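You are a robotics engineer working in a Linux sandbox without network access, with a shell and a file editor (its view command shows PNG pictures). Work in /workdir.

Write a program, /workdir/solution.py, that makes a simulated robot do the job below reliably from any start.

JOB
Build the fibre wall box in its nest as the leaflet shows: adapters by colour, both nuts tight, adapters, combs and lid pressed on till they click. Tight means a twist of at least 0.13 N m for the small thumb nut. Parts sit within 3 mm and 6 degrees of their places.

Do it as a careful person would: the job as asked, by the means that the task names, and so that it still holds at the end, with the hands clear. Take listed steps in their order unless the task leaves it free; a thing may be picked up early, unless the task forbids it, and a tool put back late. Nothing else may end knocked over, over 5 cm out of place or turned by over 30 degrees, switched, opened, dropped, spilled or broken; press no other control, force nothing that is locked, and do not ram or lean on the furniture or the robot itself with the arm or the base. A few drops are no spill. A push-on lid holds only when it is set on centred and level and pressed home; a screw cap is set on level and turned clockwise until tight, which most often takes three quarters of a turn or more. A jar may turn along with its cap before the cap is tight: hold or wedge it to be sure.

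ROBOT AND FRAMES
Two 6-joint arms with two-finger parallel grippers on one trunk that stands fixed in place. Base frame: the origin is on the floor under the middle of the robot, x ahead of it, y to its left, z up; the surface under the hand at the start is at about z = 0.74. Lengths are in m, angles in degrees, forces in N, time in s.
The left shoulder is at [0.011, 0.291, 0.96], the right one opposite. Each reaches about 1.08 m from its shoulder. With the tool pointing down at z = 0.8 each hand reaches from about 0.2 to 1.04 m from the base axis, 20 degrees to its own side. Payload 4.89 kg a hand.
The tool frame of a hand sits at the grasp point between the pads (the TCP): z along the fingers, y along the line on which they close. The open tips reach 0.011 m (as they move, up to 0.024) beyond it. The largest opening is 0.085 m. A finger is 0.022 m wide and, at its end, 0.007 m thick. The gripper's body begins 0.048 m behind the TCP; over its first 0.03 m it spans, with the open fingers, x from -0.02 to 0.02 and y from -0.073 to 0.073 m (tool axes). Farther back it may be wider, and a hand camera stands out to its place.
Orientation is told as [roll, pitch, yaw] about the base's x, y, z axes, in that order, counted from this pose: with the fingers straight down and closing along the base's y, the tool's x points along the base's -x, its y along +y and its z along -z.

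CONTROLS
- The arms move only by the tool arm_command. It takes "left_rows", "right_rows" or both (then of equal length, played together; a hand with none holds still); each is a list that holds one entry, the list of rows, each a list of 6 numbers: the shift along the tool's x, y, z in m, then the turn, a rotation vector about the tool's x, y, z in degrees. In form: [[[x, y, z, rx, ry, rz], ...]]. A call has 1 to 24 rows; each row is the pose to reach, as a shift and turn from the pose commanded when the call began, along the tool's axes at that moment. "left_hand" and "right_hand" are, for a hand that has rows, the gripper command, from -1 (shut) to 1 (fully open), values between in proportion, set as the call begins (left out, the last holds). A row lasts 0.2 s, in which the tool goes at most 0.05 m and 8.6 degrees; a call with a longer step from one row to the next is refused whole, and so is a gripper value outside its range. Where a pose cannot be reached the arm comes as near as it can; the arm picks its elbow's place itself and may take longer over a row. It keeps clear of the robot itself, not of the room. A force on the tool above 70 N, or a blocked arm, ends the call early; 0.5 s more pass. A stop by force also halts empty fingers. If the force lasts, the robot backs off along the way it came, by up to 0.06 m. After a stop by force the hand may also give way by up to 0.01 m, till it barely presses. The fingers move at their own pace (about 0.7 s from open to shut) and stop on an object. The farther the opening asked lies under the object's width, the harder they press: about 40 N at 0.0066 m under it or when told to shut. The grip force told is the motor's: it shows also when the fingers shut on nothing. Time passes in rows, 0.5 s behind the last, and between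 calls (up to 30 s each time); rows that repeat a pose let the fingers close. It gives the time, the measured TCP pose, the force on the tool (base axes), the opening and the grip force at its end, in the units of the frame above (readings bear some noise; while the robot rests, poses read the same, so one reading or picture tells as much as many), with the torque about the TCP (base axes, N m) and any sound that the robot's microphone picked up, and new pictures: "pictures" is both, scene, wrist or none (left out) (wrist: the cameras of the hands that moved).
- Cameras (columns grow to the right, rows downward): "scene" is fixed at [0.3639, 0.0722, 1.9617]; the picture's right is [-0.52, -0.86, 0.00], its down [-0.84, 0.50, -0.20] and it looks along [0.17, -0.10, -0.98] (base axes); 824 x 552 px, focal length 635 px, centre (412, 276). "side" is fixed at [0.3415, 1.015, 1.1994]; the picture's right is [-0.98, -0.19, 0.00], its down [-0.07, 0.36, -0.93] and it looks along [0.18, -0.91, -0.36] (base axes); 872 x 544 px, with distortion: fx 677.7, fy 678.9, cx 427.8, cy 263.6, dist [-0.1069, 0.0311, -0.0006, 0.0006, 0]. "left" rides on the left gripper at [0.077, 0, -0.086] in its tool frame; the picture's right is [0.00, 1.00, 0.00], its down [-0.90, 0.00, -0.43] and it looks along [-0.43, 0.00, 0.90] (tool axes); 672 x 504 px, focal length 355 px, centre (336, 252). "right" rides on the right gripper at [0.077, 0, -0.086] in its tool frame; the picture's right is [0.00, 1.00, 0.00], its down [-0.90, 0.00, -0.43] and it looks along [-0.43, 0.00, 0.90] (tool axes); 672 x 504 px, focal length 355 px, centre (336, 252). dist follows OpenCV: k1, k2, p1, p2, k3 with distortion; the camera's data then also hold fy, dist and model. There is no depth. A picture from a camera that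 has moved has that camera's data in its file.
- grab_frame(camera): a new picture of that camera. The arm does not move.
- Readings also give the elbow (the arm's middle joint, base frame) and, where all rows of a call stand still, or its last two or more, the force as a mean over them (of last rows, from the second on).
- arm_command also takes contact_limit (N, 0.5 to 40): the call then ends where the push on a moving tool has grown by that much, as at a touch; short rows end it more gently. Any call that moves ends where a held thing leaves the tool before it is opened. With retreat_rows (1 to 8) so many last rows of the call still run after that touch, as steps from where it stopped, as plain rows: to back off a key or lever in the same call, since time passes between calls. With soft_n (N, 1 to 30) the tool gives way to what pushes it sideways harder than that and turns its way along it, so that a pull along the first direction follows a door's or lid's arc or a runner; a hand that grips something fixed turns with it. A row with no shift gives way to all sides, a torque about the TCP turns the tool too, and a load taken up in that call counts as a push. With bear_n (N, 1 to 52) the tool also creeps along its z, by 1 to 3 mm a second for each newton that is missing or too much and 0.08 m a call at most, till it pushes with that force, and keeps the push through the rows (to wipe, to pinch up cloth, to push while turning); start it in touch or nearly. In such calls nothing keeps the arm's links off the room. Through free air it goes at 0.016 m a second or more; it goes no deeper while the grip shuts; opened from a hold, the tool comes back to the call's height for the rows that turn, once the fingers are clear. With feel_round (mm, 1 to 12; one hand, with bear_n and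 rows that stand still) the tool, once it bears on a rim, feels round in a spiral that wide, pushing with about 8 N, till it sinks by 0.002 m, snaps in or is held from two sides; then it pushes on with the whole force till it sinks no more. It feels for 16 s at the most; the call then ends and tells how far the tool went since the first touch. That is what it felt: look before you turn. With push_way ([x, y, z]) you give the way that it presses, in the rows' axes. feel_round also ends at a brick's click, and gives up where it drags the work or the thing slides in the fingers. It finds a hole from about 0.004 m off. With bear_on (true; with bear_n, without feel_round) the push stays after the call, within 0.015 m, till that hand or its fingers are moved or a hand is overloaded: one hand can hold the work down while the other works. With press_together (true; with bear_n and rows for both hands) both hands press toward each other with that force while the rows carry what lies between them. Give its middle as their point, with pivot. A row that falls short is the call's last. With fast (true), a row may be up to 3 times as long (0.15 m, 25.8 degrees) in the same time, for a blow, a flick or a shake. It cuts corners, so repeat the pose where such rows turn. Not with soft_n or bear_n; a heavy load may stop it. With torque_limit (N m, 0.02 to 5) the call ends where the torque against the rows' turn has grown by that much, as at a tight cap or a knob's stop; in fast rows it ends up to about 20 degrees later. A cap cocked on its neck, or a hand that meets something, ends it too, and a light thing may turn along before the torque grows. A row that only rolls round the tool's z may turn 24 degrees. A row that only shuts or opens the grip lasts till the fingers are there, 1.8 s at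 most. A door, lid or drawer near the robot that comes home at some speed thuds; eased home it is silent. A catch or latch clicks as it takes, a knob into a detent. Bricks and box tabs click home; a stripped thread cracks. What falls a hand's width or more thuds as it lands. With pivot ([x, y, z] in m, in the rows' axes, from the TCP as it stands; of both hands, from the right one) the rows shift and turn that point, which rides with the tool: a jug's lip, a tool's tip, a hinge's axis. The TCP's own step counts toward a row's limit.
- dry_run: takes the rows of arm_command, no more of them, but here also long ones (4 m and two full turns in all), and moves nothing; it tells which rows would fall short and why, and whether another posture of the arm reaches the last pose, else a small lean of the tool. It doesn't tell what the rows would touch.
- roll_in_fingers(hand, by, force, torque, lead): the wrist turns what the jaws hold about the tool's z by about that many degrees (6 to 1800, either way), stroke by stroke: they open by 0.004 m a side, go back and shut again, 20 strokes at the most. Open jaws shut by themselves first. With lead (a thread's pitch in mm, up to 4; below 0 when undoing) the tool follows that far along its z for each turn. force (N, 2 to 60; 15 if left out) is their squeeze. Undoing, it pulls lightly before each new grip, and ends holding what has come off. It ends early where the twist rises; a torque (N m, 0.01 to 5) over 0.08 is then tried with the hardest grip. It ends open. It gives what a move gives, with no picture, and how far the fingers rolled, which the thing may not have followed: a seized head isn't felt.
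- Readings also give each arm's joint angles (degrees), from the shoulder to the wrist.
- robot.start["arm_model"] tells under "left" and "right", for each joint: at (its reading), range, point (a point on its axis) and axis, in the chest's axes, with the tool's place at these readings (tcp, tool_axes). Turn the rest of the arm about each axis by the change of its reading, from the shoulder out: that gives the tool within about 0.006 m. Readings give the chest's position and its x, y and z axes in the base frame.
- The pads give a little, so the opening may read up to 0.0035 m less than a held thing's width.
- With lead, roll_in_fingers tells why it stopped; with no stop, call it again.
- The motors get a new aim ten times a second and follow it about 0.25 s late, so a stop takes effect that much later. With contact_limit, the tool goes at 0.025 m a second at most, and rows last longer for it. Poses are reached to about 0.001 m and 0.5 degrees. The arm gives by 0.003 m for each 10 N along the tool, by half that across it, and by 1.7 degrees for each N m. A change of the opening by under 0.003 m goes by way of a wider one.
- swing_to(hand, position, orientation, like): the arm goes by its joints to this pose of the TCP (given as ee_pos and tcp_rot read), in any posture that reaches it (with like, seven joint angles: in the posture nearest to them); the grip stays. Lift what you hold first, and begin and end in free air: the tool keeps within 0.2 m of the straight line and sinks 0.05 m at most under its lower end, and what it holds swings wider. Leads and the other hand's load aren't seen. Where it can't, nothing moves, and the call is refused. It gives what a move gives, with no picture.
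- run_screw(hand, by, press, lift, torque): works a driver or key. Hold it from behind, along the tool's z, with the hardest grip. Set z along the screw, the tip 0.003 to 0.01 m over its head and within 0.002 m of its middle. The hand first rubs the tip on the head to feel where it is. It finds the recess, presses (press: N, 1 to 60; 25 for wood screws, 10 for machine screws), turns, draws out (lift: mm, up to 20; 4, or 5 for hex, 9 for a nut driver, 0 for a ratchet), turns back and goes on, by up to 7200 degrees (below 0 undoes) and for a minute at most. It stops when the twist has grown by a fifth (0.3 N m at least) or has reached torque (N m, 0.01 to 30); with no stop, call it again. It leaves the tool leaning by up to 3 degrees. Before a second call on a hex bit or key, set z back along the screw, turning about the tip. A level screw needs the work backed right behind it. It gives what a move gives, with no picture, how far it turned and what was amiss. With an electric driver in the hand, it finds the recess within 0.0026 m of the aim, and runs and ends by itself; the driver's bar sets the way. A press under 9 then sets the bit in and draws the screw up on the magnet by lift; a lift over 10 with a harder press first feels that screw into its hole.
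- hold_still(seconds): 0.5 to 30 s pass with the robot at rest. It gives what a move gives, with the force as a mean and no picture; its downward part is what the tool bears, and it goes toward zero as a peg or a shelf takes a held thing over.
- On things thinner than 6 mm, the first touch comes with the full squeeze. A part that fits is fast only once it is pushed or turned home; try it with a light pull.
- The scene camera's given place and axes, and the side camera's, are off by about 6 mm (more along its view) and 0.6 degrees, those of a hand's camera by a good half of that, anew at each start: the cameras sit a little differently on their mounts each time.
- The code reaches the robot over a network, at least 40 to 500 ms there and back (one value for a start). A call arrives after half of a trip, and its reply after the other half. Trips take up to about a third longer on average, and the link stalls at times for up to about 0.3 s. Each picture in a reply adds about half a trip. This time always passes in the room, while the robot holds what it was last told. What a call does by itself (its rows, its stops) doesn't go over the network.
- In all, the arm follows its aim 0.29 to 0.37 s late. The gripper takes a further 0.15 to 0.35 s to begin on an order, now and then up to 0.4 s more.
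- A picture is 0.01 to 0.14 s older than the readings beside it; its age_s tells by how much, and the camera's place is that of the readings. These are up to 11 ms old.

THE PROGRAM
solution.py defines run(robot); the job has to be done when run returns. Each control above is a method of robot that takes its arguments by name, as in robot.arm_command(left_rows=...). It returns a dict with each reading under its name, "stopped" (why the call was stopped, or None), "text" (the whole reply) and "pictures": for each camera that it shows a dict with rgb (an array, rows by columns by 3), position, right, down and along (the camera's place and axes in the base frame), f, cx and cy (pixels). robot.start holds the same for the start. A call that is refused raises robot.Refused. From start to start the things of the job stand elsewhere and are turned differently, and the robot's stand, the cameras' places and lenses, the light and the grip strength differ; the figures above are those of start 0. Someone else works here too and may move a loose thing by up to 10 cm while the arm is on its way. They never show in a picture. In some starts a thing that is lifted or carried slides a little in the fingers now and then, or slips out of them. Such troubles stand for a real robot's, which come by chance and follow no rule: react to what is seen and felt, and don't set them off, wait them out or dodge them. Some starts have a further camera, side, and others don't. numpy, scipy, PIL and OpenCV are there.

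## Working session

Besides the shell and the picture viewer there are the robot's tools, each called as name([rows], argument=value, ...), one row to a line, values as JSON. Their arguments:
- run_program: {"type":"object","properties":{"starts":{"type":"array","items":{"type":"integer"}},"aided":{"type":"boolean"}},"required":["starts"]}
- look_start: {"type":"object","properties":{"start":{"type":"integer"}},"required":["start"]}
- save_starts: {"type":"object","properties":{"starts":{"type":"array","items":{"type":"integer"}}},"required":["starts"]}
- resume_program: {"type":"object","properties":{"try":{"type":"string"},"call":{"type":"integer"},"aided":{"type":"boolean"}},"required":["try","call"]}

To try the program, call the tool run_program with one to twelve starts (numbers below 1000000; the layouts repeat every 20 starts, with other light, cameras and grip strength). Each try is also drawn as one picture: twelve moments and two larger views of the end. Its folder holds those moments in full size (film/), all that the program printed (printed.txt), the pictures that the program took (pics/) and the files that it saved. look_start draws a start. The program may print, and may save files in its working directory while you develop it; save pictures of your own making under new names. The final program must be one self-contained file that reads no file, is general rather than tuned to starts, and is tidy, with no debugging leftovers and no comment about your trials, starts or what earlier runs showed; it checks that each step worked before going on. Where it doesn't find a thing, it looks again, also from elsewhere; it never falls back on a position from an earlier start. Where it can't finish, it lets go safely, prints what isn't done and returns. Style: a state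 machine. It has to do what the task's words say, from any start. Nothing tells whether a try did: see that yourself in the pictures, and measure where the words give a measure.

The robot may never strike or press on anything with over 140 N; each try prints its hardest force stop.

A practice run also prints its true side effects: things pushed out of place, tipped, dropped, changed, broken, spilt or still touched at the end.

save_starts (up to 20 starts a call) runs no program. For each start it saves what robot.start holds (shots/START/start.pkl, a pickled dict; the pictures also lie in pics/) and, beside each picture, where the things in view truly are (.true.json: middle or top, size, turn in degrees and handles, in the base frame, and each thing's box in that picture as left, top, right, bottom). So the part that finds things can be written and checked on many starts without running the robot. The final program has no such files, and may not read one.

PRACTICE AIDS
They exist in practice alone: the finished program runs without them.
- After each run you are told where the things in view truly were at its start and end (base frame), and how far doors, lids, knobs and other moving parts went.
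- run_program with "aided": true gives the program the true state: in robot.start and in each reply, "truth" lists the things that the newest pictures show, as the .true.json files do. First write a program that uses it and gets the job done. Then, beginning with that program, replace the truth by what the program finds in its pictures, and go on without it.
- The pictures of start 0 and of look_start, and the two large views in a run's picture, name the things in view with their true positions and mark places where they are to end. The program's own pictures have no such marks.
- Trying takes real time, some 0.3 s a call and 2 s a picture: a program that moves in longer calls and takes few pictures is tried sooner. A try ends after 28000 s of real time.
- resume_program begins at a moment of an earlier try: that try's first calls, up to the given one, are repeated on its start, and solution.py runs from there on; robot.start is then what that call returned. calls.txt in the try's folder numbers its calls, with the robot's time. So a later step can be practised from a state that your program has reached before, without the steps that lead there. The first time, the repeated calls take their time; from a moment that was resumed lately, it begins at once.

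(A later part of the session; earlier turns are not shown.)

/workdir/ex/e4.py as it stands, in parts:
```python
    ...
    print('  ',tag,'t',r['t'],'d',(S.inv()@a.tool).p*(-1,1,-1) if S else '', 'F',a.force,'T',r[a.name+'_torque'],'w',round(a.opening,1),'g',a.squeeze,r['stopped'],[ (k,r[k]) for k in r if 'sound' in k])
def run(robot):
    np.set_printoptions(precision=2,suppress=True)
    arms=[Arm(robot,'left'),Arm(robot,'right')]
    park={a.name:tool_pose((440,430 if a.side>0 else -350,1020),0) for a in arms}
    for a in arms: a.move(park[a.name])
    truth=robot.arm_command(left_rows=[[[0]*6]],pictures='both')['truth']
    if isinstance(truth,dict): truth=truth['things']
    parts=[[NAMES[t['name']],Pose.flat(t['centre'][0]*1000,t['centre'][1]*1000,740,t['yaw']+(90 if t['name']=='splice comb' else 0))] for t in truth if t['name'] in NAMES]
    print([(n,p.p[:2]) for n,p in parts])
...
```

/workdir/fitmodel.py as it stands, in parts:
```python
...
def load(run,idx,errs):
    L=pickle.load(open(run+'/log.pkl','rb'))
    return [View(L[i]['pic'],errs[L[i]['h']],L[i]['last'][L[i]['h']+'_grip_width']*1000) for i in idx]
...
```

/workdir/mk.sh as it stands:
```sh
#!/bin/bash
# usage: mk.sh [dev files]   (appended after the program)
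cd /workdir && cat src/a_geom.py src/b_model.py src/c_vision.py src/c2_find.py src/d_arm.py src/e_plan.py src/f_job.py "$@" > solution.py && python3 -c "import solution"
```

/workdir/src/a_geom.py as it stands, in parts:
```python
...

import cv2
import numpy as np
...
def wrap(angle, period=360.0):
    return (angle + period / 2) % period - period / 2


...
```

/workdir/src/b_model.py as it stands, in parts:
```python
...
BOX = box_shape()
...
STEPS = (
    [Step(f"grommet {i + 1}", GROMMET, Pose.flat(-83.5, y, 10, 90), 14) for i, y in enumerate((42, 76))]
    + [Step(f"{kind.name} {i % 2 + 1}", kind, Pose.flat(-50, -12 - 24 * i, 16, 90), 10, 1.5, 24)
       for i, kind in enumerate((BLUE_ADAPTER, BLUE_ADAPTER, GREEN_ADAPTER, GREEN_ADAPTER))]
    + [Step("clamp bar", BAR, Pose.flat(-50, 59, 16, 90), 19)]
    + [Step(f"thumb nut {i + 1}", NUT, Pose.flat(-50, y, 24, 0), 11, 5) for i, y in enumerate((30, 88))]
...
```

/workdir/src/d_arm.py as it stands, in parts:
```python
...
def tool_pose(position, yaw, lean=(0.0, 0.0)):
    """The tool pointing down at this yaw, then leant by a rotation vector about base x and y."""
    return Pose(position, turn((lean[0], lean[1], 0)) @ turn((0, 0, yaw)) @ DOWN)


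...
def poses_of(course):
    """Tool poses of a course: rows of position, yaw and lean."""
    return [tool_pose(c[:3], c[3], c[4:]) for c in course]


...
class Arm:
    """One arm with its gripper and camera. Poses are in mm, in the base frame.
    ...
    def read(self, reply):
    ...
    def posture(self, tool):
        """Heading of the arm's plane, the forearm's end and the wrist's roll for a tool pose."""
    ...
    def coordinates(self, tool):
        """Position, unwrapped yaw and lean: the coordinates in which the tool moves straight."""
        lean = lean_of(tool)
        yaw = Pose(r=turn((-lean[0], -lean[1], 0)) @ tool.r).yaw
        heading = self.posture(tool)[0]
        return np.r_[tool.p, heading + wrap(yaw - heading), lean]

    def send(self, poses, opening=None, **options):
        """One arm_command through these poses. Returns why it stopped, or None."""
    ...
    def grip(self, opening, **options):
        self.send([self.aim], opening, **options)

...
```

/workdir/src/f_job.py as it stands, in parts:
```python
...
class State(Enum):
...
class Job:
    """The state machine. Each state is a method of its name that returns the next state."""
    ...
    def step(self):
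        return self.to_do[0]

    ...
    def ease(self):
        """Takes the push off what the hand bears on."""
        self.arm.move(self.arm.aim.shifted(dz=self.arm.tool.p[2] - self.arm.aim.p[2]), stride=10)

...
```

View /workdir/runs/009_start21/film.png

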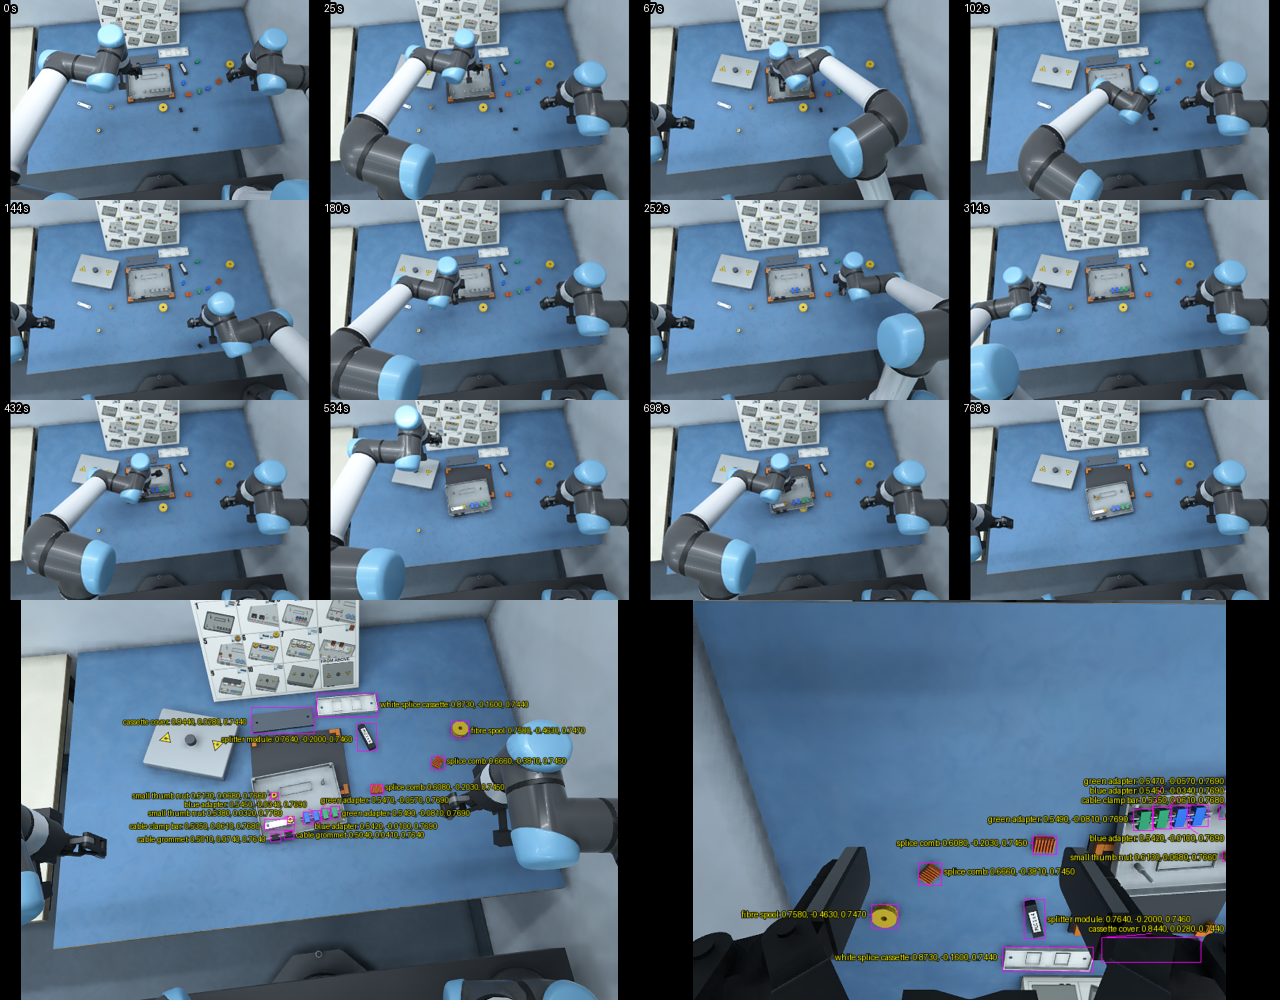

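```bash
cd /workdir; awk '/^INSERT thumb nut 1/{c++} c==1' runs/009_start21/printed.txt | cut -c1-150 | head -120
```

```text
INSERT thumb nut 1
   #203 t363 l n2 p[645.9  25.1 805.2] d[ 0.1  0.  14.2] a0.3 F[ 0.9 -0.4  0.4] T0.00 w17.9   
   #204 t365 l n11 p[646.5  25.2 795.5] d[0.7 0.1 4.5] a0.3 F[ 0.2 -0.7  0.8] T0.01 w17.9   stopped in row 9 (left hand): the force on the tool change
SCREW thumb nut 1
   #205 t366 l n1 p[646.5  25.2 795.5] d[0.7 0.1 4.5] a0.3 F[ 0.2 -0.3  0.5] T0.00 w17.9   
   #206 t367 l n1 p[646.5  25.2 795.5] d[0.7 0.1 4.5] a0.3 F[-0.1  0.1 -0.1] T0.01 w22.8 23  
   #207 t369 l n5 p[646.2  25.4 795.1] d[0.4 0.3 4.1] a112.3 F[ 0.6 -0.6 -0.4] T0.02 w22.8   
   #208 t370 l n1 p[646.5  25.5 795.1] d[0.7 0.4 4.1] a112.1 F[1.1 0.3 0.3] T0.01 w17.8 14.5  
   #209 t374 l n12 p[646.4  24.7 796.3] d[ 0.6 -0.4  5.3] a157.9 F[1.3 0.5 0.4] T-0.03 w17.4   
   #210 t377 l n1 p[645.5  24.7 795.3] d[-0.3 -0.4  4.3] a157.9 F[ 0.2  0.1 -0.5] T-0.01 w23.2 23  
   #211 t380 l n12 p[646.2  25.7 796.4] d[0.4 0.6 5.4] a112.3 F[ 0.6 -0.6 -1.2] T0.02 w23.2   
   #212 t381 l n1 p[646.2  25.7 796.4] d[0.4 0.6 5.4] a112.2 F[-0.2 -0.  -0. ] T-0.03 w17.3 14.5  
   #213 t384 l n12 p[646.7  25.4 795.5] d[0.9 0.3 4.5] a158.0 F[-0.7 -3.1  3.4] T0.03 w17.4   
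   #214 t386 l n1 p[646.6  25.3 794.5] d[0.8 0.2 3.5] a158.0 F[-0.2 -0.9  1. ] T0.00 w23.2 23  
   #215 t389 l n12 p[646.1  24.8 794.7] d[ 0.3 -0.3  3.7] a112.2 F[-0.3 -0.3  1. ] T-0.02 w23.2   
   #216 t390 l n1 p[646.5  24.9 794.7] d[ 0.7 -0.2  3.7] a112.1 F[1.1 0.5 0.2] T-0.01 w17.2 14.5  
   #217 t393 l n12 p[646.6  25.5 794. ] d[0.8 0.4 3. ] a158.1 F[ 1.1 -0.8  3.5] T0.06 w17.2   
   #218 t394 l n1 p[646.5  25.6 792.7] d[0.7 0.5 1.7] a158.1 F[-0.1 -0.4  1.1] T0.00 w23.2 23  
   #219 t397 l n12 p[647.   25.6 793.4] d[1.2 0.5 2.4] a112.3 F[-1.2  1.2  0. ] T0.01 w23.2   
   #220 t399 l n1 p[646.9  25.6 793.1] d[1.1 0.5 2.1] a112.3 F[0.  0.2 0.1] T0.00 w17.1 14.5  
   #221 t402 l n12 p[647.   25.  792.6] d[ 1.2 -0.1  1.6] a158.0 F[ 0.  -0.7 -0.1] T0.02 w17.1   
   #222 t403 l n1 p[646.9  25.  792.6] d[ 1.1 -0.1  1.6] a158.0 F[-0.1  0.  -0.1] T-0.04 w23.5 23  
   #223 t406 l n12 p[645.6  25.5 791.9] d[-0.2  0.4  0.9] a112.2 F[-0.1 -0.1 -0.3] T-0.02 w23.5   
   #224 t407 l n1 p[646.   25.7 791.9] d[0.2 0.6 0.9] a112.2 F[ 0.4 -0.   0.1] T0.00 w17.4 14.5  
   #225 t410 l n12 p[646.3  25.  791.9] d[ 0.5 -0.1  0.9] a157.9 F[-0.4  0.2 -0.2] T-0.01 w17.5   
   #226 t412 l n1 p[646.3  25.  791.9] d[ 0.5 -0.1  0.9] a157.9 F[ 0.  -0.1  0.1] T0.02 w23.0 23  
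   #227 t415 l n12 p[646.2  25.6 793. ] d[0.4 0.5 2. ] a112.4 F[ 1.  -0.2 -0.1] T0.04 w23.0   
   #228 t416 l n1 p[646.3  25.5 793. ] d[0.5 0.4 2. ] a112.2 F[ 0.7 -0.2  0. ] T0.02 w17.0 14.5  
   #229 t420 l n12 p[646.7  24.7 792.4] d[ 0.9 -0.4  1.4] a157.9 F[0.4 0.4 1.5] T-0.01 w17.6   
   #230 t421 l n1 p[646.7  24.7 791.2] d[ 0.9 -0.4  0.2] a157.9 F[ 0.3 -0.3  0.7] T-0.02 w23.1 23  
   #231 t424 l n12 p[645.7  24.6 792.2] d[-0.1 -0.5  1.2] a112.2 F[-0.2 -0.3  0.2] T0.01 w23.1   
   #232 t425 l n1 p[646.2  24.8 792.3] d[ 0.4 -0.3  1.3] a112.1 F[ 1.3  0.7 -0.2] T0.01 w17.4 14.5  
   #233 t428 l n12 p[646.2  25.3 791.5] d[0.4 0.2 0.5] a158.1 F[-0.1  0.8  0.6] T-0.01 w17.4   
   #234 t429 l n1 p[646.2  25.3 791.5] d[0.4 0.2 0.5] a158.1 F[ 0.2  0.  -0.3] T-0.01 w23.3 23  
   #235 t432 l n12 p[647.5  24.  791.8] d[ 1.7 -1.1  0.8] a112.2 F[ 0.1 -0.1 -0.1] T0.02 w23.3   
   #236 t433 l n1 p[647.4  23.9 791.9] d[ 1.6 -1.2  0.9] a112.1 F[-0.4 -0.3 -0. ] T-0.01 w17.8 14.5  
   #237 t436 l n12 p[647.6  25.2 791.4] d[1.8 0.1 0.4] a158.2 F[ 5.  -3.  -0.7] T0.06 w17.8   
   #238 t438 l n1 p[647.6  25.3 791.4] d[1.8 0.2 0.4] a158.4 F[-0.1  0.   0.1] T-0.05 w23.3 23  
   #239 t441 l n12 p[646.3  24.9 791.8] d[ 0.5 -0.2  0.8] a112.3 F[0.7 0.2 0.3] T-0.01 w23.3   
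   #240 t443 l n1 p[646.4  25.  791.9] d[ 0.6 -0.1  0.9] a112.2 F[ 0.6  0.1 -0. ] T-0.02 w17.1 14.5  
   #241 t444 l n12 p[646.5  25.  791.9] d[ 0.7 -0.1  0.9] a104.2 F[ 0.7 -0.7  0.3] T-0.05 w17.5   stopped in row 2 (left hand): the torque grew by the
   #242 t445 l n1 p[646.5  25.  791.9] d[ 0.7 -0.1  0.9] a104.2 F[-0.   0.2 -0.2] T-0.01 w23.3 23  
   #243 t446 l n1 p[646.3  25.1 790.8] d[ 0.5  0.  -0.2] a112.4 F[0.5 0.2 0.4] T-0.01 w23.3   
   #244 t448 l n1 p[646.2  25.1 790.9] d[ 0.4  0.  -0.1] a112.3 F[-0.1  0.2 -0.1] T-0.01 w18.1 0  
   #245 t449 l n2 p[646.2  25.2 790.9] d[ 0.4  0.1 -0.1] a107.5 F[-0.5 -0.7 -0.2] T0.06 w17.3   
   #246 t450 l n2 p[646.3  25.2 790.9] d[ 0.5  0.1 -0.1] a102.4 F[ 0.3  0.  -0.5] T0.09 w17.3   
   #247 t451 l n2 p[646.3  25.3 790.9] d[ 0.5  0.2 -0.1] a97.4 F[0.3 0.4 0.2] T0.13 w17.3   
   #248 t452 l n2 p[647.2  25.3 791. ] d[ 1.4  0.2 -0. ] a92.6 F[-1.   2.5  0.3] T0.14 w17.3   
   #249 t453 l n2 p[646.3  25.  791.1] d[ 0.5 -0.1  0.1] a87.6 F[ 2.8  0.3 -0.2] T0.13 w17.3   
   #250 t454 l n2 p[646.3  25.1 791.1] d[0.5 0.  0.1] a82.6 F[0.7 0.3 0.5] T0.11 w17.3   
   #251 t455 l n2 p[646.5  25.2 791.1] d[0.7 0.1 0.1] a77.6 F[ 0.7 -0.5  0.1] T0.13 w17.3   
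   #252 t456 l n2 p[646.9  25.7 791. ] d[ 1.1  0.6 -0. ] a72.4 F[ 0.3 -1.2 -0.1] T0.15 w18.1   
   #253 t457 l n2 p[647.   25.9 790.9] d[ 1.2  0.8 -0.1] a67.4 F[ 0.9  0.5 -0.1] T0.08 w18.1   
   #254 t458 l n2 p[646.7  26.  790.9] d[ 0.9  0.9 -0.1] a62.4 F[-0.3  0.3  0.7] T0.08 w18.1   
   #255 t460 l n2 p[646.4  25.4 790.9] d[ 0.6  0.3 -0.1] a57.4 F[2.1 0.3 2.1] T0.06 w17.4   
   #256 t461 l n2 p[646.1  24.7 791. ] d[ 0.3 -0.4 -0. ] a52.2 F[ 4.  -0.4  0.3] T0.17 w17.4   
   #257 t462 l n2 p[646.   24.5 791. ] d[ 0.2 -0.6 -0. ] a47.4 F[0.4 0.  0.4] T0.15 w17.4   
   #258 t463 l n2 p[646.2  24.5 791. ] d[ 0.4 -0.6 -0. ] a42.4 F[-0.5  0.2  0.4] T0.06 w18.1   
   #259 t464 l n2 p[646.2  24.6 791. ] d[ 0.4 -0.5 -0. ] a37.4 F[ 0.6  0.1 -0.2] T0.09 w18.1   
   #260 t465 l n2 p[646.1  24.6 790.9] d[ 0.3 -0.5 -0.1] a32.2 F[-0.1  0.7  0.3] T0.06 w18.1   
   #261 t466 l n2 p[646.7  25.1 791. ] d[ 0.9  0.  -0. ] a27.3 F[-2.  -1.1  0.7] T0.02 w17.4   
   #262 t467 l n2 p[646.8  24.9 790.9] d[ 1.  -0.2 -0.1] a22.4 F[-1.5  1.2  0.8] T0.12 w17.1   
   #263 t469 l n2 p[646.6  24.9 791.1] d[ 0.8 -0.2  0.1] a17.4 F[-0.8 -0.3 -0.5] T0.08 w17.6   
   #264 t470 l n2 p[645.9  25.  791.4] d[ 0.1 -0.1  0.4] a12.5 F[ 0.8 -0.9  0.6] T0.13 w18.1   
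   #265 t471 l n2 p[646.1  24.8 791.1] d[ 0.3 -0.3  0.1] a7.5 F[-2.  -0.7  0.9] T0.11 w18.1   
   #266 t472 l n2 p[646.1  25.  791.5] d[ 0.3 -0.1  0.5] a2.5 F[-0.9  0.   1.3] T0.08 w18.1   
   #267 t473 l n2 p[646.8  24.7 792. ] d[ 1.  -0.4  1. ] a2.7 F[-2.4 -0.5  0.4] T0.03 w17.7   
   #268 t474 l n2 p[646.1  25.6 791.5] d[0.3 0.5 0.5] a7.7 F[ 2.  -0.6 -0.8] T0.08 w17.0   
   #269 t476 l n2 p[646.8  25.4 791.2] d[1.  0.3 0.2] a12.6 F[-1.8  0.6  0.1] T0.14 w17.7   
   #270 t477 l n2 p[647.1  25.  791.2] d[ 1.3 -0.1  0.2] a17.4 F[0.9 2.  0. ] T0.16 w18.0   
   #271 t478 l n2 p[647.   25.  791.2] d[ 1.2 -0.1  0.2] a22.6 F[-1.   0.   2.5] T0.06 w18.0   
   #272 t480 l n2 p[647.1  25.2 791. ] d[ 1.3  0.1 -0. ] a27.7 F[-0.7 -0.9  2.4] T0.09 w18.0   
   #273 t481 l n2 p[646.3  25.5 790.9] d[ 0.5  0.4 -0.1] a32.6 F[ 0.3 -0.3 -0.5] T0.06 w17.7   
   #274 t482 l n2 p[646.8  25.  790.9] d[ 1.  -0.1 -0.1] a37.8 F[ 0.1 -0.4 -0.4] T0.08 w17.7   
   #275 t483 l n2 p[646.8  25.2 790.9] d[ 1.   0.1 -0.1] a42.4 F[ 0.4 -0.5 -0.3] T0.15 w17.7   
   #276 t484 l n2 p[646.6  25.5 790.9] d[ 0.8  0.4 -0.1] a47.3 F[0.5 1.2 0.8] T0.12 w17.7   
   #277 t485 l n2 p[647.1  25.2 790.9] d[ 1.3  0.1 -0.1] a52.8 F[-0.9 -0.8 -0.2] T0.08 w17.8   
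   #278 t486 l n2 p[646.3  24.9 791.1] d[ 0.5 -0.2  0.1] a57.7 F[ 1.4  0.6 -0.1] T0.07 w17.8   
   #279 t487 l n2 p[646.3  25.  791.1] d[ 0.5 -0.1  0.1] a62.4 F[0.1 0.1 0.5] T0.05 w17.5   
   #280 t488 l n2 p[646.3  25.1 791.1] d[0.5 0.  0.1] a67.6 F[-0.1  0.4  0.1] T0.09 w17.5   
   #281 t489 l n2 p[646.4  25.1 791.1] d[0.6 0.  0.1] a72.6 F[-0.4  0.   1.2] T0.13 w17.5   
   #282 t490 l n2 p[646.4  25.2 791.1] d[0.6 0.1 0.1] a77.6 F[-0.4  0.   0. ] T0.17 w17.5   
   #283 t492 l n2 p[646.5  25.3 791. ] d[ 0.7  0.2 -0. ] a82.6 F[-0.4  0.5 -0.3] T0.11 w18.1   
   #284 t493 l n2 p[646.6  25.3 791. ] d[ 0.8  0.2 -0. ] a87.6 F[-0.3  0.9  0.3] T0.12 w18.1   
   #285 t494 l n2 p[646.6  25.3 791. ] d[ 0.8  0.2 -0. ] a92.6 F[ 0.  -0.6  0.2] T0.11 w18.1   
   #286 t495 l n2 p[646.7  25.4 791. ] d[ 0.9  0.3 -0. ] a97.8 F[-0.4 -0.2  0.2] T0.06 w17.4   
   #287 t496 l n2 p[646.7  25.3 791. ] d[ 0.9  0.2 -0. ] a102.5 F[ 0.8  2.1 -0.1] T0.10 w17.3   
   #288 t497 l n2 p[646.8  24.9 791. ] d[ 1.  -0.2 -0. ] a107.4 F[ 0.7 -0.2  0.7] T0.18 w17.5   
   #289 t498 l n2 p[646.7  25.1 791. ] d[ 0.9  0.  -0. ] a112.5 F[ 3.4 -0.5  0.1] T0.15 w18.0   
   #290 t499 l n2 p[646.8  25.1 791. ] d[ 1.  0. -0.] a117.5 F[ 0.5 -0.1 -0.7] T0.09 w18.0   
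   #291 t500 l n2 p[646.8  25.1 791. ] d[ 1.  0. -0.] a122.5 F[ 0.   0.4 -0.6] T0.04 w18.0   
   #292 t501 l n2 p[647.   25.1 790.7] d[ 1.2  0.  -0.3] a127.8 F[0.2 0.6 1.4] T0.04 w17.8   
   #293 t502 l n2 p[646.9  24.9 790.8] d[ 1.1 -0.2 -0.2] a132.7 F[ 2.9 -1.4  0.7] T0.11 w17.1   
   #294 t504 l n2 p[646.9  24.9 790.8] d[ 1.1 -0.2 -0.2] a137.4 F[ 0.4  0.6 -0.3] T0.17 w17.6   
   #295 t505 l n2 p[647.   24.8 790.8] d[ 1.2 -0.3 -0.2] a142.4 F[0.6 0.8 0.3] T0.12 w18.0   
   #296 t506 l n2 p[647.3  25.5 790.7] d[ 1.5  0.4 -0.3] a147.5 F[ 0.  -0.6 -0.7] T0.13 w18.0   
Setback in SCREW: thumb nut 1 does not come tight
RECOVER thumb nut 1
SET_ASIDE thumb nut 1
   #297 t508 l n7 p[558.2  36.6 798. ] d[1.2 1.3 6. ] a0.9 F[ 2.2 -0.5  9.2] T-0.01 w18.0   
   #298 t510 l n13 p[557.2  36.4 798.1] d[ 0.2  1.1 37.1] a0.6 F[ 0.6  0.1 -1.5] T-0.01 w18.0   stopped in row 2 (left hand): the force on the tool ch
   #299 t510 l n1 p[556.4  36.6 798.3] d[-0.8  0.2  0.2] a0.2 F[ 0.1  0.2 -2.3] T-0.02 w18.0   
   #300 t512 l n1 p[556.7  36.6 797.6] d[-0.5  0.2 -0.5] a0.7 F[-0.3  0.3 -0.4] T-0.02 w26.9 27.0  
   #301 t513 l n3 p[556.5  36.9 841.1] d[-0.7  0.5 -2. ] a0.6 F[-0.4  0.6 -0.9] T-0.03 w26.9   
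APPROACH thumb nut 1
   #302 t518 l n17 p[555.2  33.3 816.6] d[-1.3 -1.6 -0.9] a0.5 F[ 0.5 -0.2 -0.5] T-0.03 w85.1 85.2  
   #303 t518 l n1 p[555.3  33.3 816.8] d[-1.2 -1.6 -0.7] a0.4 F[-0.3  0.2 -0.2] T-0.03 w85.1   
     fit <genexpr> d[2.9 0.  0. ] a0.0 s0.35
Setback in APPROACH: what looked like the thumb nut does not fit its shape
RECOVER thumb nut 1
   #304 t520 l n1 p[555.3  33.2 816.7] d[ 0.  -0.1 -0.1] a0.0 F[-0.1  0.2 -0.2] T0.04 w85.1 94.1  
   #305 t521 l n2 p[556.1  33.3 847.9] d[0.8 0.  1.1] a0.0 F[-0.6  0.7  0.9] T0.01 w85.1   
APPROACH thumb nut 1
SEARCH thumb nut 1
   #306 t525 l n15 p[537.8  35.5 930.3] d[1.3 0.6 0.5] a0.2 F[ 0.  -0.1  0.2] T0.01 w85.1 85.2  
   #307 t526 l n1 p[537.8  35.5 930.2] d[1.3 0.6 0.4] a0.3 F[ 0.1  0.1 -0.2] T-0.03 w85.1   
APPROACH thumb nut 1
SEARCH thumb nut 1
   #308 t530 l n13 p[ 440.6  431.2 1018.4] d[ 0.6  1.2 -1.6] a0.4 F[ 0.  -0.2 -1. ] T-0.01 w85.1 85.2  
   #309 t534 l n12 p[ 782.1  166.2 1015.6] d[ 2.1 -3.8 -4.4] a0.2 F[-0.7  0.  -0.3] T0.00 w85.1 85.2  
```

```bash
cd /workdir; for s in 0 23 24; do echo == $s; awk '/^SCREW/{c=1; printf "\n"} /^RELEASE/{c=0} c&&/#/{ match($0,/T-?[0-9.]+/); t=substr($0,RSTART+1,RLENGTH-1); match($0,/w[0-9.]+/); w=substr($0,RSTART+1,RLENGTH-1); if (w<20) printf "%s%s(%s) ", t, (/stopped/?"!":""), w}' runs/009_start$s/printed.txt; echo; done
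```

```text
== 0

0.00(17.4) -0.02(18.1) 0.01(18.1) 0.04(17.7) 0.02(17.7) 0.01(17.9) 0.05(17.9) 0.01(18.1) -0.01(18.1) 0.01(18.1) 0.05(18.1) 0.01(17.9) 0.01(17.9) 0.01(18.0) 0.05(18.0) 0.00(18.1) -0.07!(18.1) -0.03(17.4) 0.06(17.4) 0.06(17.4) 0.09(17.4) 0.07(17.4) 0.15(17.4) 0.11(17.2) 0.23(17.4) 0.12(17.4) 0.21(17.4) 
0.00(17.8) 0.00(17.6) 0.03(17.6) 0.01(17.6) 0.02(17.6) 0.00(17.6) 0.01(17.6) 0.04(17.6) -0.02(17.6) -0.04(17.4) 0.01(17.4) 0.00(17.8) 0.00(17.8) 0.02(17.5) 0.01(17.5) -0.01(17.6) -0.09!(17.6) -0.01(17.9) 0.07(17.9) 0.13(17.9) 0.13(17.9) 0.21(17.9) 0.22(17.9) 
== 23

0.03(17.9) -0.04(17.8) 0.04(17.8) 0.03(18.1) 0.00(18.1) 0.00(18.1) 0.03(18.1) -0.01(18.0) 0.01(18.0) 0.01(18.0) 0.03(18.0) 0.03(18.0) 0.01(18.0) -0.03(17.9) 0.04(17.6) -0.02(17.4) 0.04(17.4) -0.01(17.6) -0.08!(17.4) 0.02(18.1) 0.01(18.1) 0.09(18.1) 0.12(18.1) 0.17(18.1) 0.10(17.7) 0.16(17.7) 0.22(17.4) 
0.00(17.8) 0.01(17.5) 0.04(17.3) -0.01(16.9) 0.02(16.9) 0.01(17.4) -0.01(17.4) -0.01(17.1) -0.01(17.1) -0.02(17.4) -0.01(17.4) 0.01(17.1) 0.04(17.1) 0.03(17.2) 0.03(17.2) -0.01(17.2) -0.06!(17.2) -0.01(17.7) 0.08(17.7) 0.07(17.7) 0.09(17.7) 0.15(17.7) 0.26(17.7) 
== 24

0.01(17.8) 0.00(17.9) 0.06(17.9) -0.01(17.7) 0.04(17.7) -0.01(17.4) 0.06(17.4) 0.01(17.6) 0.06(17.6) 0.00(17.7) 0.03(17.7) 0.00(17.8) 0.00(17.8) 0.03(17.5) 0.02(17.5) -0.02(17.7) -0.07!(17.7) 0.02(17.2) 0.08(17.2) 0.09(17.2) 0.10(17.2) 0.09(17.2) 0.23(17.2) 0.27(17.6) 
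0.01(17.8) 0.04(17.8) -0.01(17.8) -0.02(17.6) 0.00(17.6) -0.01(17.5) 0.04(17.5) 0.00(17.6) 0.01(17.6) 0.03(17.6) 0.04(17.6) -0.02(17.4) 0.03(17.4) 0.06(17.6) 0.02(17.6) 0.01(17.3) 0.04(17.3) -0.01(17.4) -0.04!(17.4) 0.00(17.8) 0.07(17.8) 0.12(17.8) 0.09(17.8) 0.14(17.5) 0.20(17.5) 0.18(17.3) 
```

```bash
cd /workdir
cat > ex/rbase.py <<'E'

import pickle
np.set_printoptions(precision=2, suppress=True, linewidth=200)
def resumed(robot, name):
    st = dict(robot.start); st.setdefault('arm_model', pickle.load(open('/workdir/shots/0/start.pkl', 'rb'))['arm_model']) if 'arm_model' not in st else None
    robot.start = st
    return Arm(robot, name)
E
cat > ex/r1.py <<'E'

def run(robot):
    print([k for k in robot.start])
    class R:
        start = dict(robot.start, arm_model={'left': {'point': [[0.06, 0.42, 0]]}}); arm_command = robot.arm_command
    a = Arm(R, 'left'); a.foot[2] = 0
    x, y, z = 646.4, 25.1, 790.9
    yaw = [a.coordinates(a.tool)[3]]; y0 = yaw[0]
    def st(t): print(t, 'yaw %.1f' % (y0 + wrap(a.tool.yaw - y0)), a.tool.p, 'F', a.force, 'T', a.twist, 'w %.1f' % a.opening, 'g', a.reply['left_grip_force'], a.reply['stopped'], a.reply.get('heard'))
    def go(to, pace, zz=None, **k):
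        c = y0 + wrap(a.aim.yaw - y0); n = int(np.ceil(abs(y0 + to - c) / pace)) or 1
        return a.send([tool_pose((x, y, zz or z), c + (y0 + to - c) * (i + 1) / n) for i in range(n)], **k)
    for zz in (z, z - 2.6):
        for pace, lim in ((3, 0.13), (3, 0.16), (3, 0.19), (3, 0.22), (10, 0.19), (10, 0.25)):
            a.grip(23); go(0, 22, zz); a.grip(0); st('shut')
            go(-70, pace, zz, torque_limit=lim); st(f'z{zz} pace {pace} lim {lim}')
    a.grip(23); go(0, 22, z); 
    for tq in (0.15, 0.2, 0.3):
        r = robot.roll_in_fingers(hand='left', by=90, force=60, torque=tq, lead=0.8); print(r['text']); print({k: v for k, v in r.items() if k not in ('text', 'pictures') and 'right' not in k})
E
cat src/a_geom.py src/b_model.py src/c_vision.py src/c2_find.py src/d_arm.py ex/r1.py | sed 's/^import cv2/import cv2/' > solution.py; sed -i 's/^def run(robot):/np.set_printoptions(precision=2, suppress=True)\ndef run(robot):/' solution.py; python3 -c "import solution"; grep -n "roll_in" -A25 runs/006_start0/printed.txt | head -40; grep -n roll_in ex/e4.py
```

```text
69:                r=robot.roll_in_fingers(hand=a.name,by=360,force=15,torque=0.17,lead=1.0); a.read(r); a.aim=a.tool; print(r['text']); st(a,'roll',S)
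```

resume_program(try="009_start21", call=243)

```text
start 21: the program crashed; ended at 494 s after 26 calls; force stops 0; side effects: none; picture: runs/010_start21/film.png
truly, at the start (base frame, m): cable grommet middle [0.418, -0.209, 0.747], turned 82.0 degrees; cable grommet middle [0.527, -0.151, 0.747], turned -166.0 degrees; fibre spool middle [0.55, -0.061, 0.747], turned 38.0 degrees; fibre spool middle [0.758, -0.463, 0.747], turned 122.0 degrees; splitter module middle [0.764, -0.2, 0.746], turned -163.0 degrees; cable clamp bar middle [0.61, 0.348, 0.744], turned -117.0 degrees; white splice cassette middle [0.873, -0.16, 0.744], turned 89.0 degrees; cassette cover middle [0.844, 0.028, 0.744], turned -89.0 degrees; blue adapter middle [0.678, -0.187, 0.745], turned -106.0 degrees; blue adapter middle [0.631, -0.315, 0.745], turned -145.0 degrees; green adapter middle [0.798, -0.286, 0.745], turned -154.0 degrees; green adapter middle [0.619, -0.264, 0.745], turned -102.0 degrees; small thumb nut middle [0.584, 0.206, 0.746], turned -93.0 degrees; small thumb nut middle [0.467, 0.274, 0.746], turned -1.0 degrees; splice comb middle [0.608, -0.203, 0.745], turned 177.0 degrees; splice comb middle [0.666, -0.381, 0.745], turned 50.0 degrees
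truly, at the end (base frame, m): cable grommet middle [0.614, 0.07, 0.757], turned -90.0 degrees; cable grommet middle [0.614, 0.037, 0.757], turned 90.0 degrees; fibre spool middle [0.55, -0.061, 0.747], turned 38.0 degrees; fibre spool middle [0.758, -0.463, 0.747], turned 122.0 degrees; splitter module middle [0.764, -0.2, 0.746], turned -163.0 degrees; cable clamp bar middle [0.671, 0.054, 0.754], turned 90.0 degrees; white splice cassette middle [0.873, -0.16, 0.744], turned 89.0 degrees; cassette cover middle [0.844, 0.028, 0.744], turned -89.0 degrees; blue adapter middle [0.647, -0.017, 0.761], turned -89.0 degrees; blue adapter middle [0.647, -0.041, 0.761], turned -89.0 degrees; green adapter middle [0.648, -0.089, 0.761], turned -90.0 degrees; green adapter middle [0.648, -0.065, 0.761], turned -90.0 degrees; small thumb nut middle [0.584, 0.206, 0.746], turned -93.0 degrees; small thumb nut middle [0.467, 0.274, 0.746], turned -1.0 degrees; splice comb middle [0.608, -0.203, 0.745], turned 177.0 degrees; splice comb middle [0.666, -0.381, 0.745], turned 50.0 degrees
st_force', 'left_torque', 'left_grip_width', 'left_grip_force', 'left_joint angles', 'left_elbow', 'right_ee_pos', 'right_tcp_rot', 'right_wrist_force', 'right_torque', 'right_grip_width', 'right_grip_force', 'right_joint angles', 'right_elbow', "left joints allow a turn about the tool's z of", 'chest position', 'chest axes', 'pictures', 'arm_model']
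shut yaw -150.1 [647.1  24.6 790.2] F [-0.05  0.16 -0.01] T 0.0 w 4.7 g 22.8 None None
z790.9 pace 3 lim 0.13 yaw -198.6 [646.6  24.2 790.2] F [3.5 4.  0.1] T 0.02 w 4.7 g 22.7 None None
shut yaw -128.7 [645.7  23.5 791.4] F [ 0.32 -0.33 -0.05] T -0.01 w 4.7 g 22.5 None None
z790.9 pace 3 lim 0.16 yaw -198.5 [646.2  24.7 791. ] F [-1.6  3.2  2.6] T 0.05 w 4.7 g 22.4 None None
shut yaw -128.6 [646.4  24.1 790.3] F [-0.17  0.39 -0.19] T 0.0 w 4.6 g 22.1 None None
z790.9 pace 3 lim 0.19 yaw -198.4 [645.3  24.9 790.5] F [1.3 2.2 1.2] T 0.04 w 4.6 g 22.8 None None
shut yaw -128.6 [646.1  22.9 790.4] F [-0.08  0.34  0.14] T 0.0 w 4.4 g 22.1 None None
z790.9 pace 3 lim 0.22 yaw -198.5 [646.4  24.7 790.5] F [-0.7  4.   0.2] T 0.03 w 4.4 g 22.5 None None
shut yaw -128.4 [646.7  23.4 790.7] F [ 0.13  0.14 -0.02] T 0.05 w 4.5 g 22.3 None None
z790.9 pace 10 lim 0.19 yaw -198.8 [646.7  24.8 790.9] F [-0.2  3.   0.9] T 0.04 w 4.5 g 23.1 None None
shut yaw -128.5 [645.9  22.4 790.9] F [ 0.1  -0.01  0.06] T 0.0 w 4.3 g 22.4 None None
z790.9 pace 10 lim 0.25 yaw -198.6 [646.1  24.9 791. ] F [-0.5  2.7  0.1] T 0.0 w 4.3 g 22.2 None None
Traceback (most recent call last):
  File "solution.py", line 919, in run
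    a.grip(23); go(0, 22, zz); a.grip(0); st('shut')
                ~~^^^^^^^^^^^
  File "solution.py", line 916, in go
    return a.send([tool_pose((x, y, zz or z), c + (y0 + to - c) * (i + 1) / n) for i in range(n)], **k)
           ~~~~~~^^^^^^^^^^^^^^^^^^^^^^^^^^^^^^^^^^^^^^^^^^^^^^^^^^^^^^^^^^^^^^^^^^^^^^^^^^^^^^^^^^^^^^
  File "solution.py", line 851, in send
    self.read(self.robot.arm_command(**options))
              ~~~~~~~~~~~~~~~~~~~~~~^^^^^^^^^^^
Refused: row 1 steps farther than a row can; nothing moved
```

```bash
cd /workdir; grep -E "closed|shut|tight" runs/007_start0/printed.txt | sed -E 's/ d \[[^]]*\]//; s/None//g' | cut -c1-110 | awk 'NR<22 || (NR>40 && NR<62)'
cat > ex/r2.py <<'E'

STEPS[:] = STEPS[6:8]
def screw(self):
    arm = self.arm
    self.ease()
    x, y, z = *(arm.box @ self.step.seat).p[:2], arm.tool.p[2]
    heading = arm.posture(arm.tool)[0]
    def roll(to, height, pace, **options):
        start = arm.coordinates(arm.aim)
        course = np.linspace(start, (x, y, height, heading + to, 0, 0), 2 + int(abs(heading + to - start[3]) / pace))
        return arm.send(poses_of(course[1:]), **options)
    def st(t): print('==', t, 'yaw %.1f' % (arm.coordinates(arm.tool)[3] - heading), 'T', arm.twist, 'w %.1f' % arm.opening, 'g', arm.reply[arm.name + '_grip_force'], bool(arm.reply['stopped']), arm.reply.get('heard'))
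    for _ in range(12):
        arm.grip(23); roll(135, z, 22.6); arm.grip(14.5); st('light')
        z = max(z - 0.6, self.seat.p[2])
        if roll(-135, z, 22.6, torque_limit=0.06): break
    for zz in (z, self.seat.p[2] - 2.5):
        for pace, lim in ((3, 0.13), (3, 0.16), (3, 0.19), (3, 0.22), (10, 0.19), (10, 0.22)):
            arm.grip(23); roll(70, zz, 22.6); arm.grip(0)
            roll(0, zz, pace, torque_limit=lim); st(f'z{zz - self.seat.p[2]:.1f} pace {pace} lim {lim}')
    arm.grip(23); roll(0, z, 22.6)
    for tq in (0.15, 0.2, 0.25):
        r = self.robot.roll_in_fingers(hand=arm.name, by=90, force=60, torque=tq, lead=0.8); print('==', tq, [l for l in r['text'].split('\n') if not l.startswith(('right', 'chest', 'left_j', 'left_e'))])
        arm.read(r); arm.aim = arm.tool
    return State.RELEASE
Job.screw = screw
E
./mk.sh ex/r2.py src/z_dev.py
```

```text
   closed t 13.9 F [-0.23 -0.08  0.07] T [0.0, -0.01, -0.02] w 16.0 g 39.8   []
   closed t 48.9 F [ 0.08  0.08 -0.2 ] T [-0.02, -0.02, 0.01] w 17.7 g 40.1   []
   shut t 65.7 F [0.03 0.01 0.23] T [-0.03, -0.05, 0.01] w 17.8 g 14.6   []
   shut t 75.2 F [-0.23  0.15  0.09] T [0.03, -0.02, 0.01] w 18.1 g 15.0   []
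   shut t 84.5 F [-0.05 -0.01  0.17] T [-0.01, 0.0, -0.02] w 17.8 g 15.3   []
   shut t 93.6 F [ 0.01 -0.03 -0.06] T [0.02, 0.03, -0.01] w 18.1 g 15.3   []
   shut t 102.8 F [ 0.06  0.19 -0.04] T [-0.02, 0.0, -0.05] w 18.1 g 15.3   []
   shut t 111.9 F [-0.23 -0.02  0.06] T [-0.01, 0.02, 0.0] w 18.1 g 15.6   []
   shut t 121.0 F [-0.17  0.01  0.28] T [0.01, 0.02, 0.02] w 18.3 g 14.9   []
   shut t 130.4 F [ 0.1  -0.09  0.26] T [-0.01, -0.05, 0.02] w 17.8 g 15.0   []
   shut t 140.9 F [-0.15 -0.12  0.15] T [0.03, -0.02, 0.01] w 17.6 g 39.7   []
   tight 130 t 142.3 F [-0.4 -0.4 -0.2] T [-0.02, -0.01, 0.05] w 17.6 g 40.5   []
   tight 124 t 143.7 F [0.6 0.2 0.3] T [0.01, 0.04, 0.06] w 17.6 g 39.6   []
   tight 118 t 145.0 F [ 0.  -0.4 -0.5] T [0.02, 0.0, 0.09] w 17.6 g 39.8   []
   tight 112 t 146.4 F [-1.1 -0.2 -0.5] T [0.01, 0.03, 0.12] w 17.6 g 40.2   []
   tight 106 t 147.8 F [1.3 3.  2.7] T [0.02, 0.02, 0.11] w 17.3 g 39.7   []
   tight 100 t 149.1 F [ 0.3 -0.3 -0.4] T [0.01, 0.02, 0.15] w 17.5 g 40.0   []
   tight 94 t 150.5 F [0.2 0.3 0. ] T [-0.01, 0.06, 0.21] w 17.5 g 39.7   []
   tight 88 t 151.8 F [-0.4  0.8  0.6] T [-0.01, 0.0, 0.23] w 17.5 g 40.1   []
   tight 82 t 153.2 F [-0.4  0.8  0.1] T [0.0, -0.01, 0.17] w 18.0 g 39.6   []
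   tight 76 t 154.6 F [-0.2  1.   0. ] T [0.0, -0.01, 0.1] w 18.0 g 39.9   []
   shut t 240.9 F [ 1.07 -0.04  0.22] T [-0.03, 0.01, 0.0] w 17.4 g 15.4   []
   shut t 249.9 F [ 1.84  0.02 -0.19] T [-0.04, -0.04, 0.05] w 17.6 g 15.2   []
   shut t 258.8 F [0.62 0.18 0.16] T [-0.01, -0.01, 0.01] w 16.9 g 15.3   []
   shut t 268.3 F [ 2.27  0.52 -0.21] T [-0.01, -0.05, -0.02] w 17.1 g 15.6   []
   shut t 278.5 F [ 0.15 -0.04  0.07] T [0.04, -0.06, 0.0] w 17.4 g 40.0   []
   tight 130 t 279.8 F [-0.3  0.7  0.8] T [0.02, -0.02, 0.04] w 17.4 g 39.4   []
   tight 124 t 281.2 F [1.  0.6 0.3] T [0.01, 0.05, 0.1] w 17.4 g 39.9   []
   tight 118 t 282.6 F [-0.2  0.6  0.1] T [-0.05, -0.01, 0.12] w 17.4 g 40.1   []
   tight 112 t 284.0 F [ 1.5 -0.2  0. ] T [0.06, 0.05, 0.19] w 17.4 g 39.3   []
   tight 106 t 285.4 F [ 0.4 -0.3 -0.5] T [-0.01, -0.02, 0.17] w 17.8 g 39.6   []
   tight 100 t 286.7 F [-0.3  0.3  0.1] T [0.0, 0.0, 0.11] w 17.8 g 39.3   []
   tight 94 t 288.1 F [ 0.5  0.5 -0.4] T [-0.01, 0.01, 0.11] w 17.8 g 40.8   []
   tight 88 t 289.4 F [ 0.   0.3 -0.1] T [-0.04, 0.02, 0.08] w 17.7 g 39.7   []
   tight 82 t 290.8 F [ 0.3 -0.1 -0.2] T [0.02, 0.01, 0.18] w 17.7 g 39.6   []
   tight 76 t 292.1 F [ 0.  -0.4  0.6] T [-0.03, 0.02, 0.23] w 17.7 g 39.9   []
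   closed t 308.7 F [-0.02  0.05  0.42] T [-0.02, 0.02, -0.02] w 19.8 g 40.3   []
   closed t 344.5 F [0.02 0.1  0.03] T [0.01, 0.0, -0.02] w 42.4 g 39.1   []
   closed t 379.3 F [ 0.18 -0.13  0.18] T [0.02, 0.01, 0.0] w 43.8 g 40.1   []
   closed t 412.9 F [0.05 0.14 0.18] T [0.05, 0.07, 0.0] w 55.9 g 40.2   []
   closed t 451.2 F [ 0.   -0.16  0.23] T [-0.02, 0.03, 0.03] w 23.9 g 39.9   []
   closed t 491.9 F [-0.04  0.    0.04] T [0.01, 0.01, 0.0] w 24.6 g 39.9   []
```

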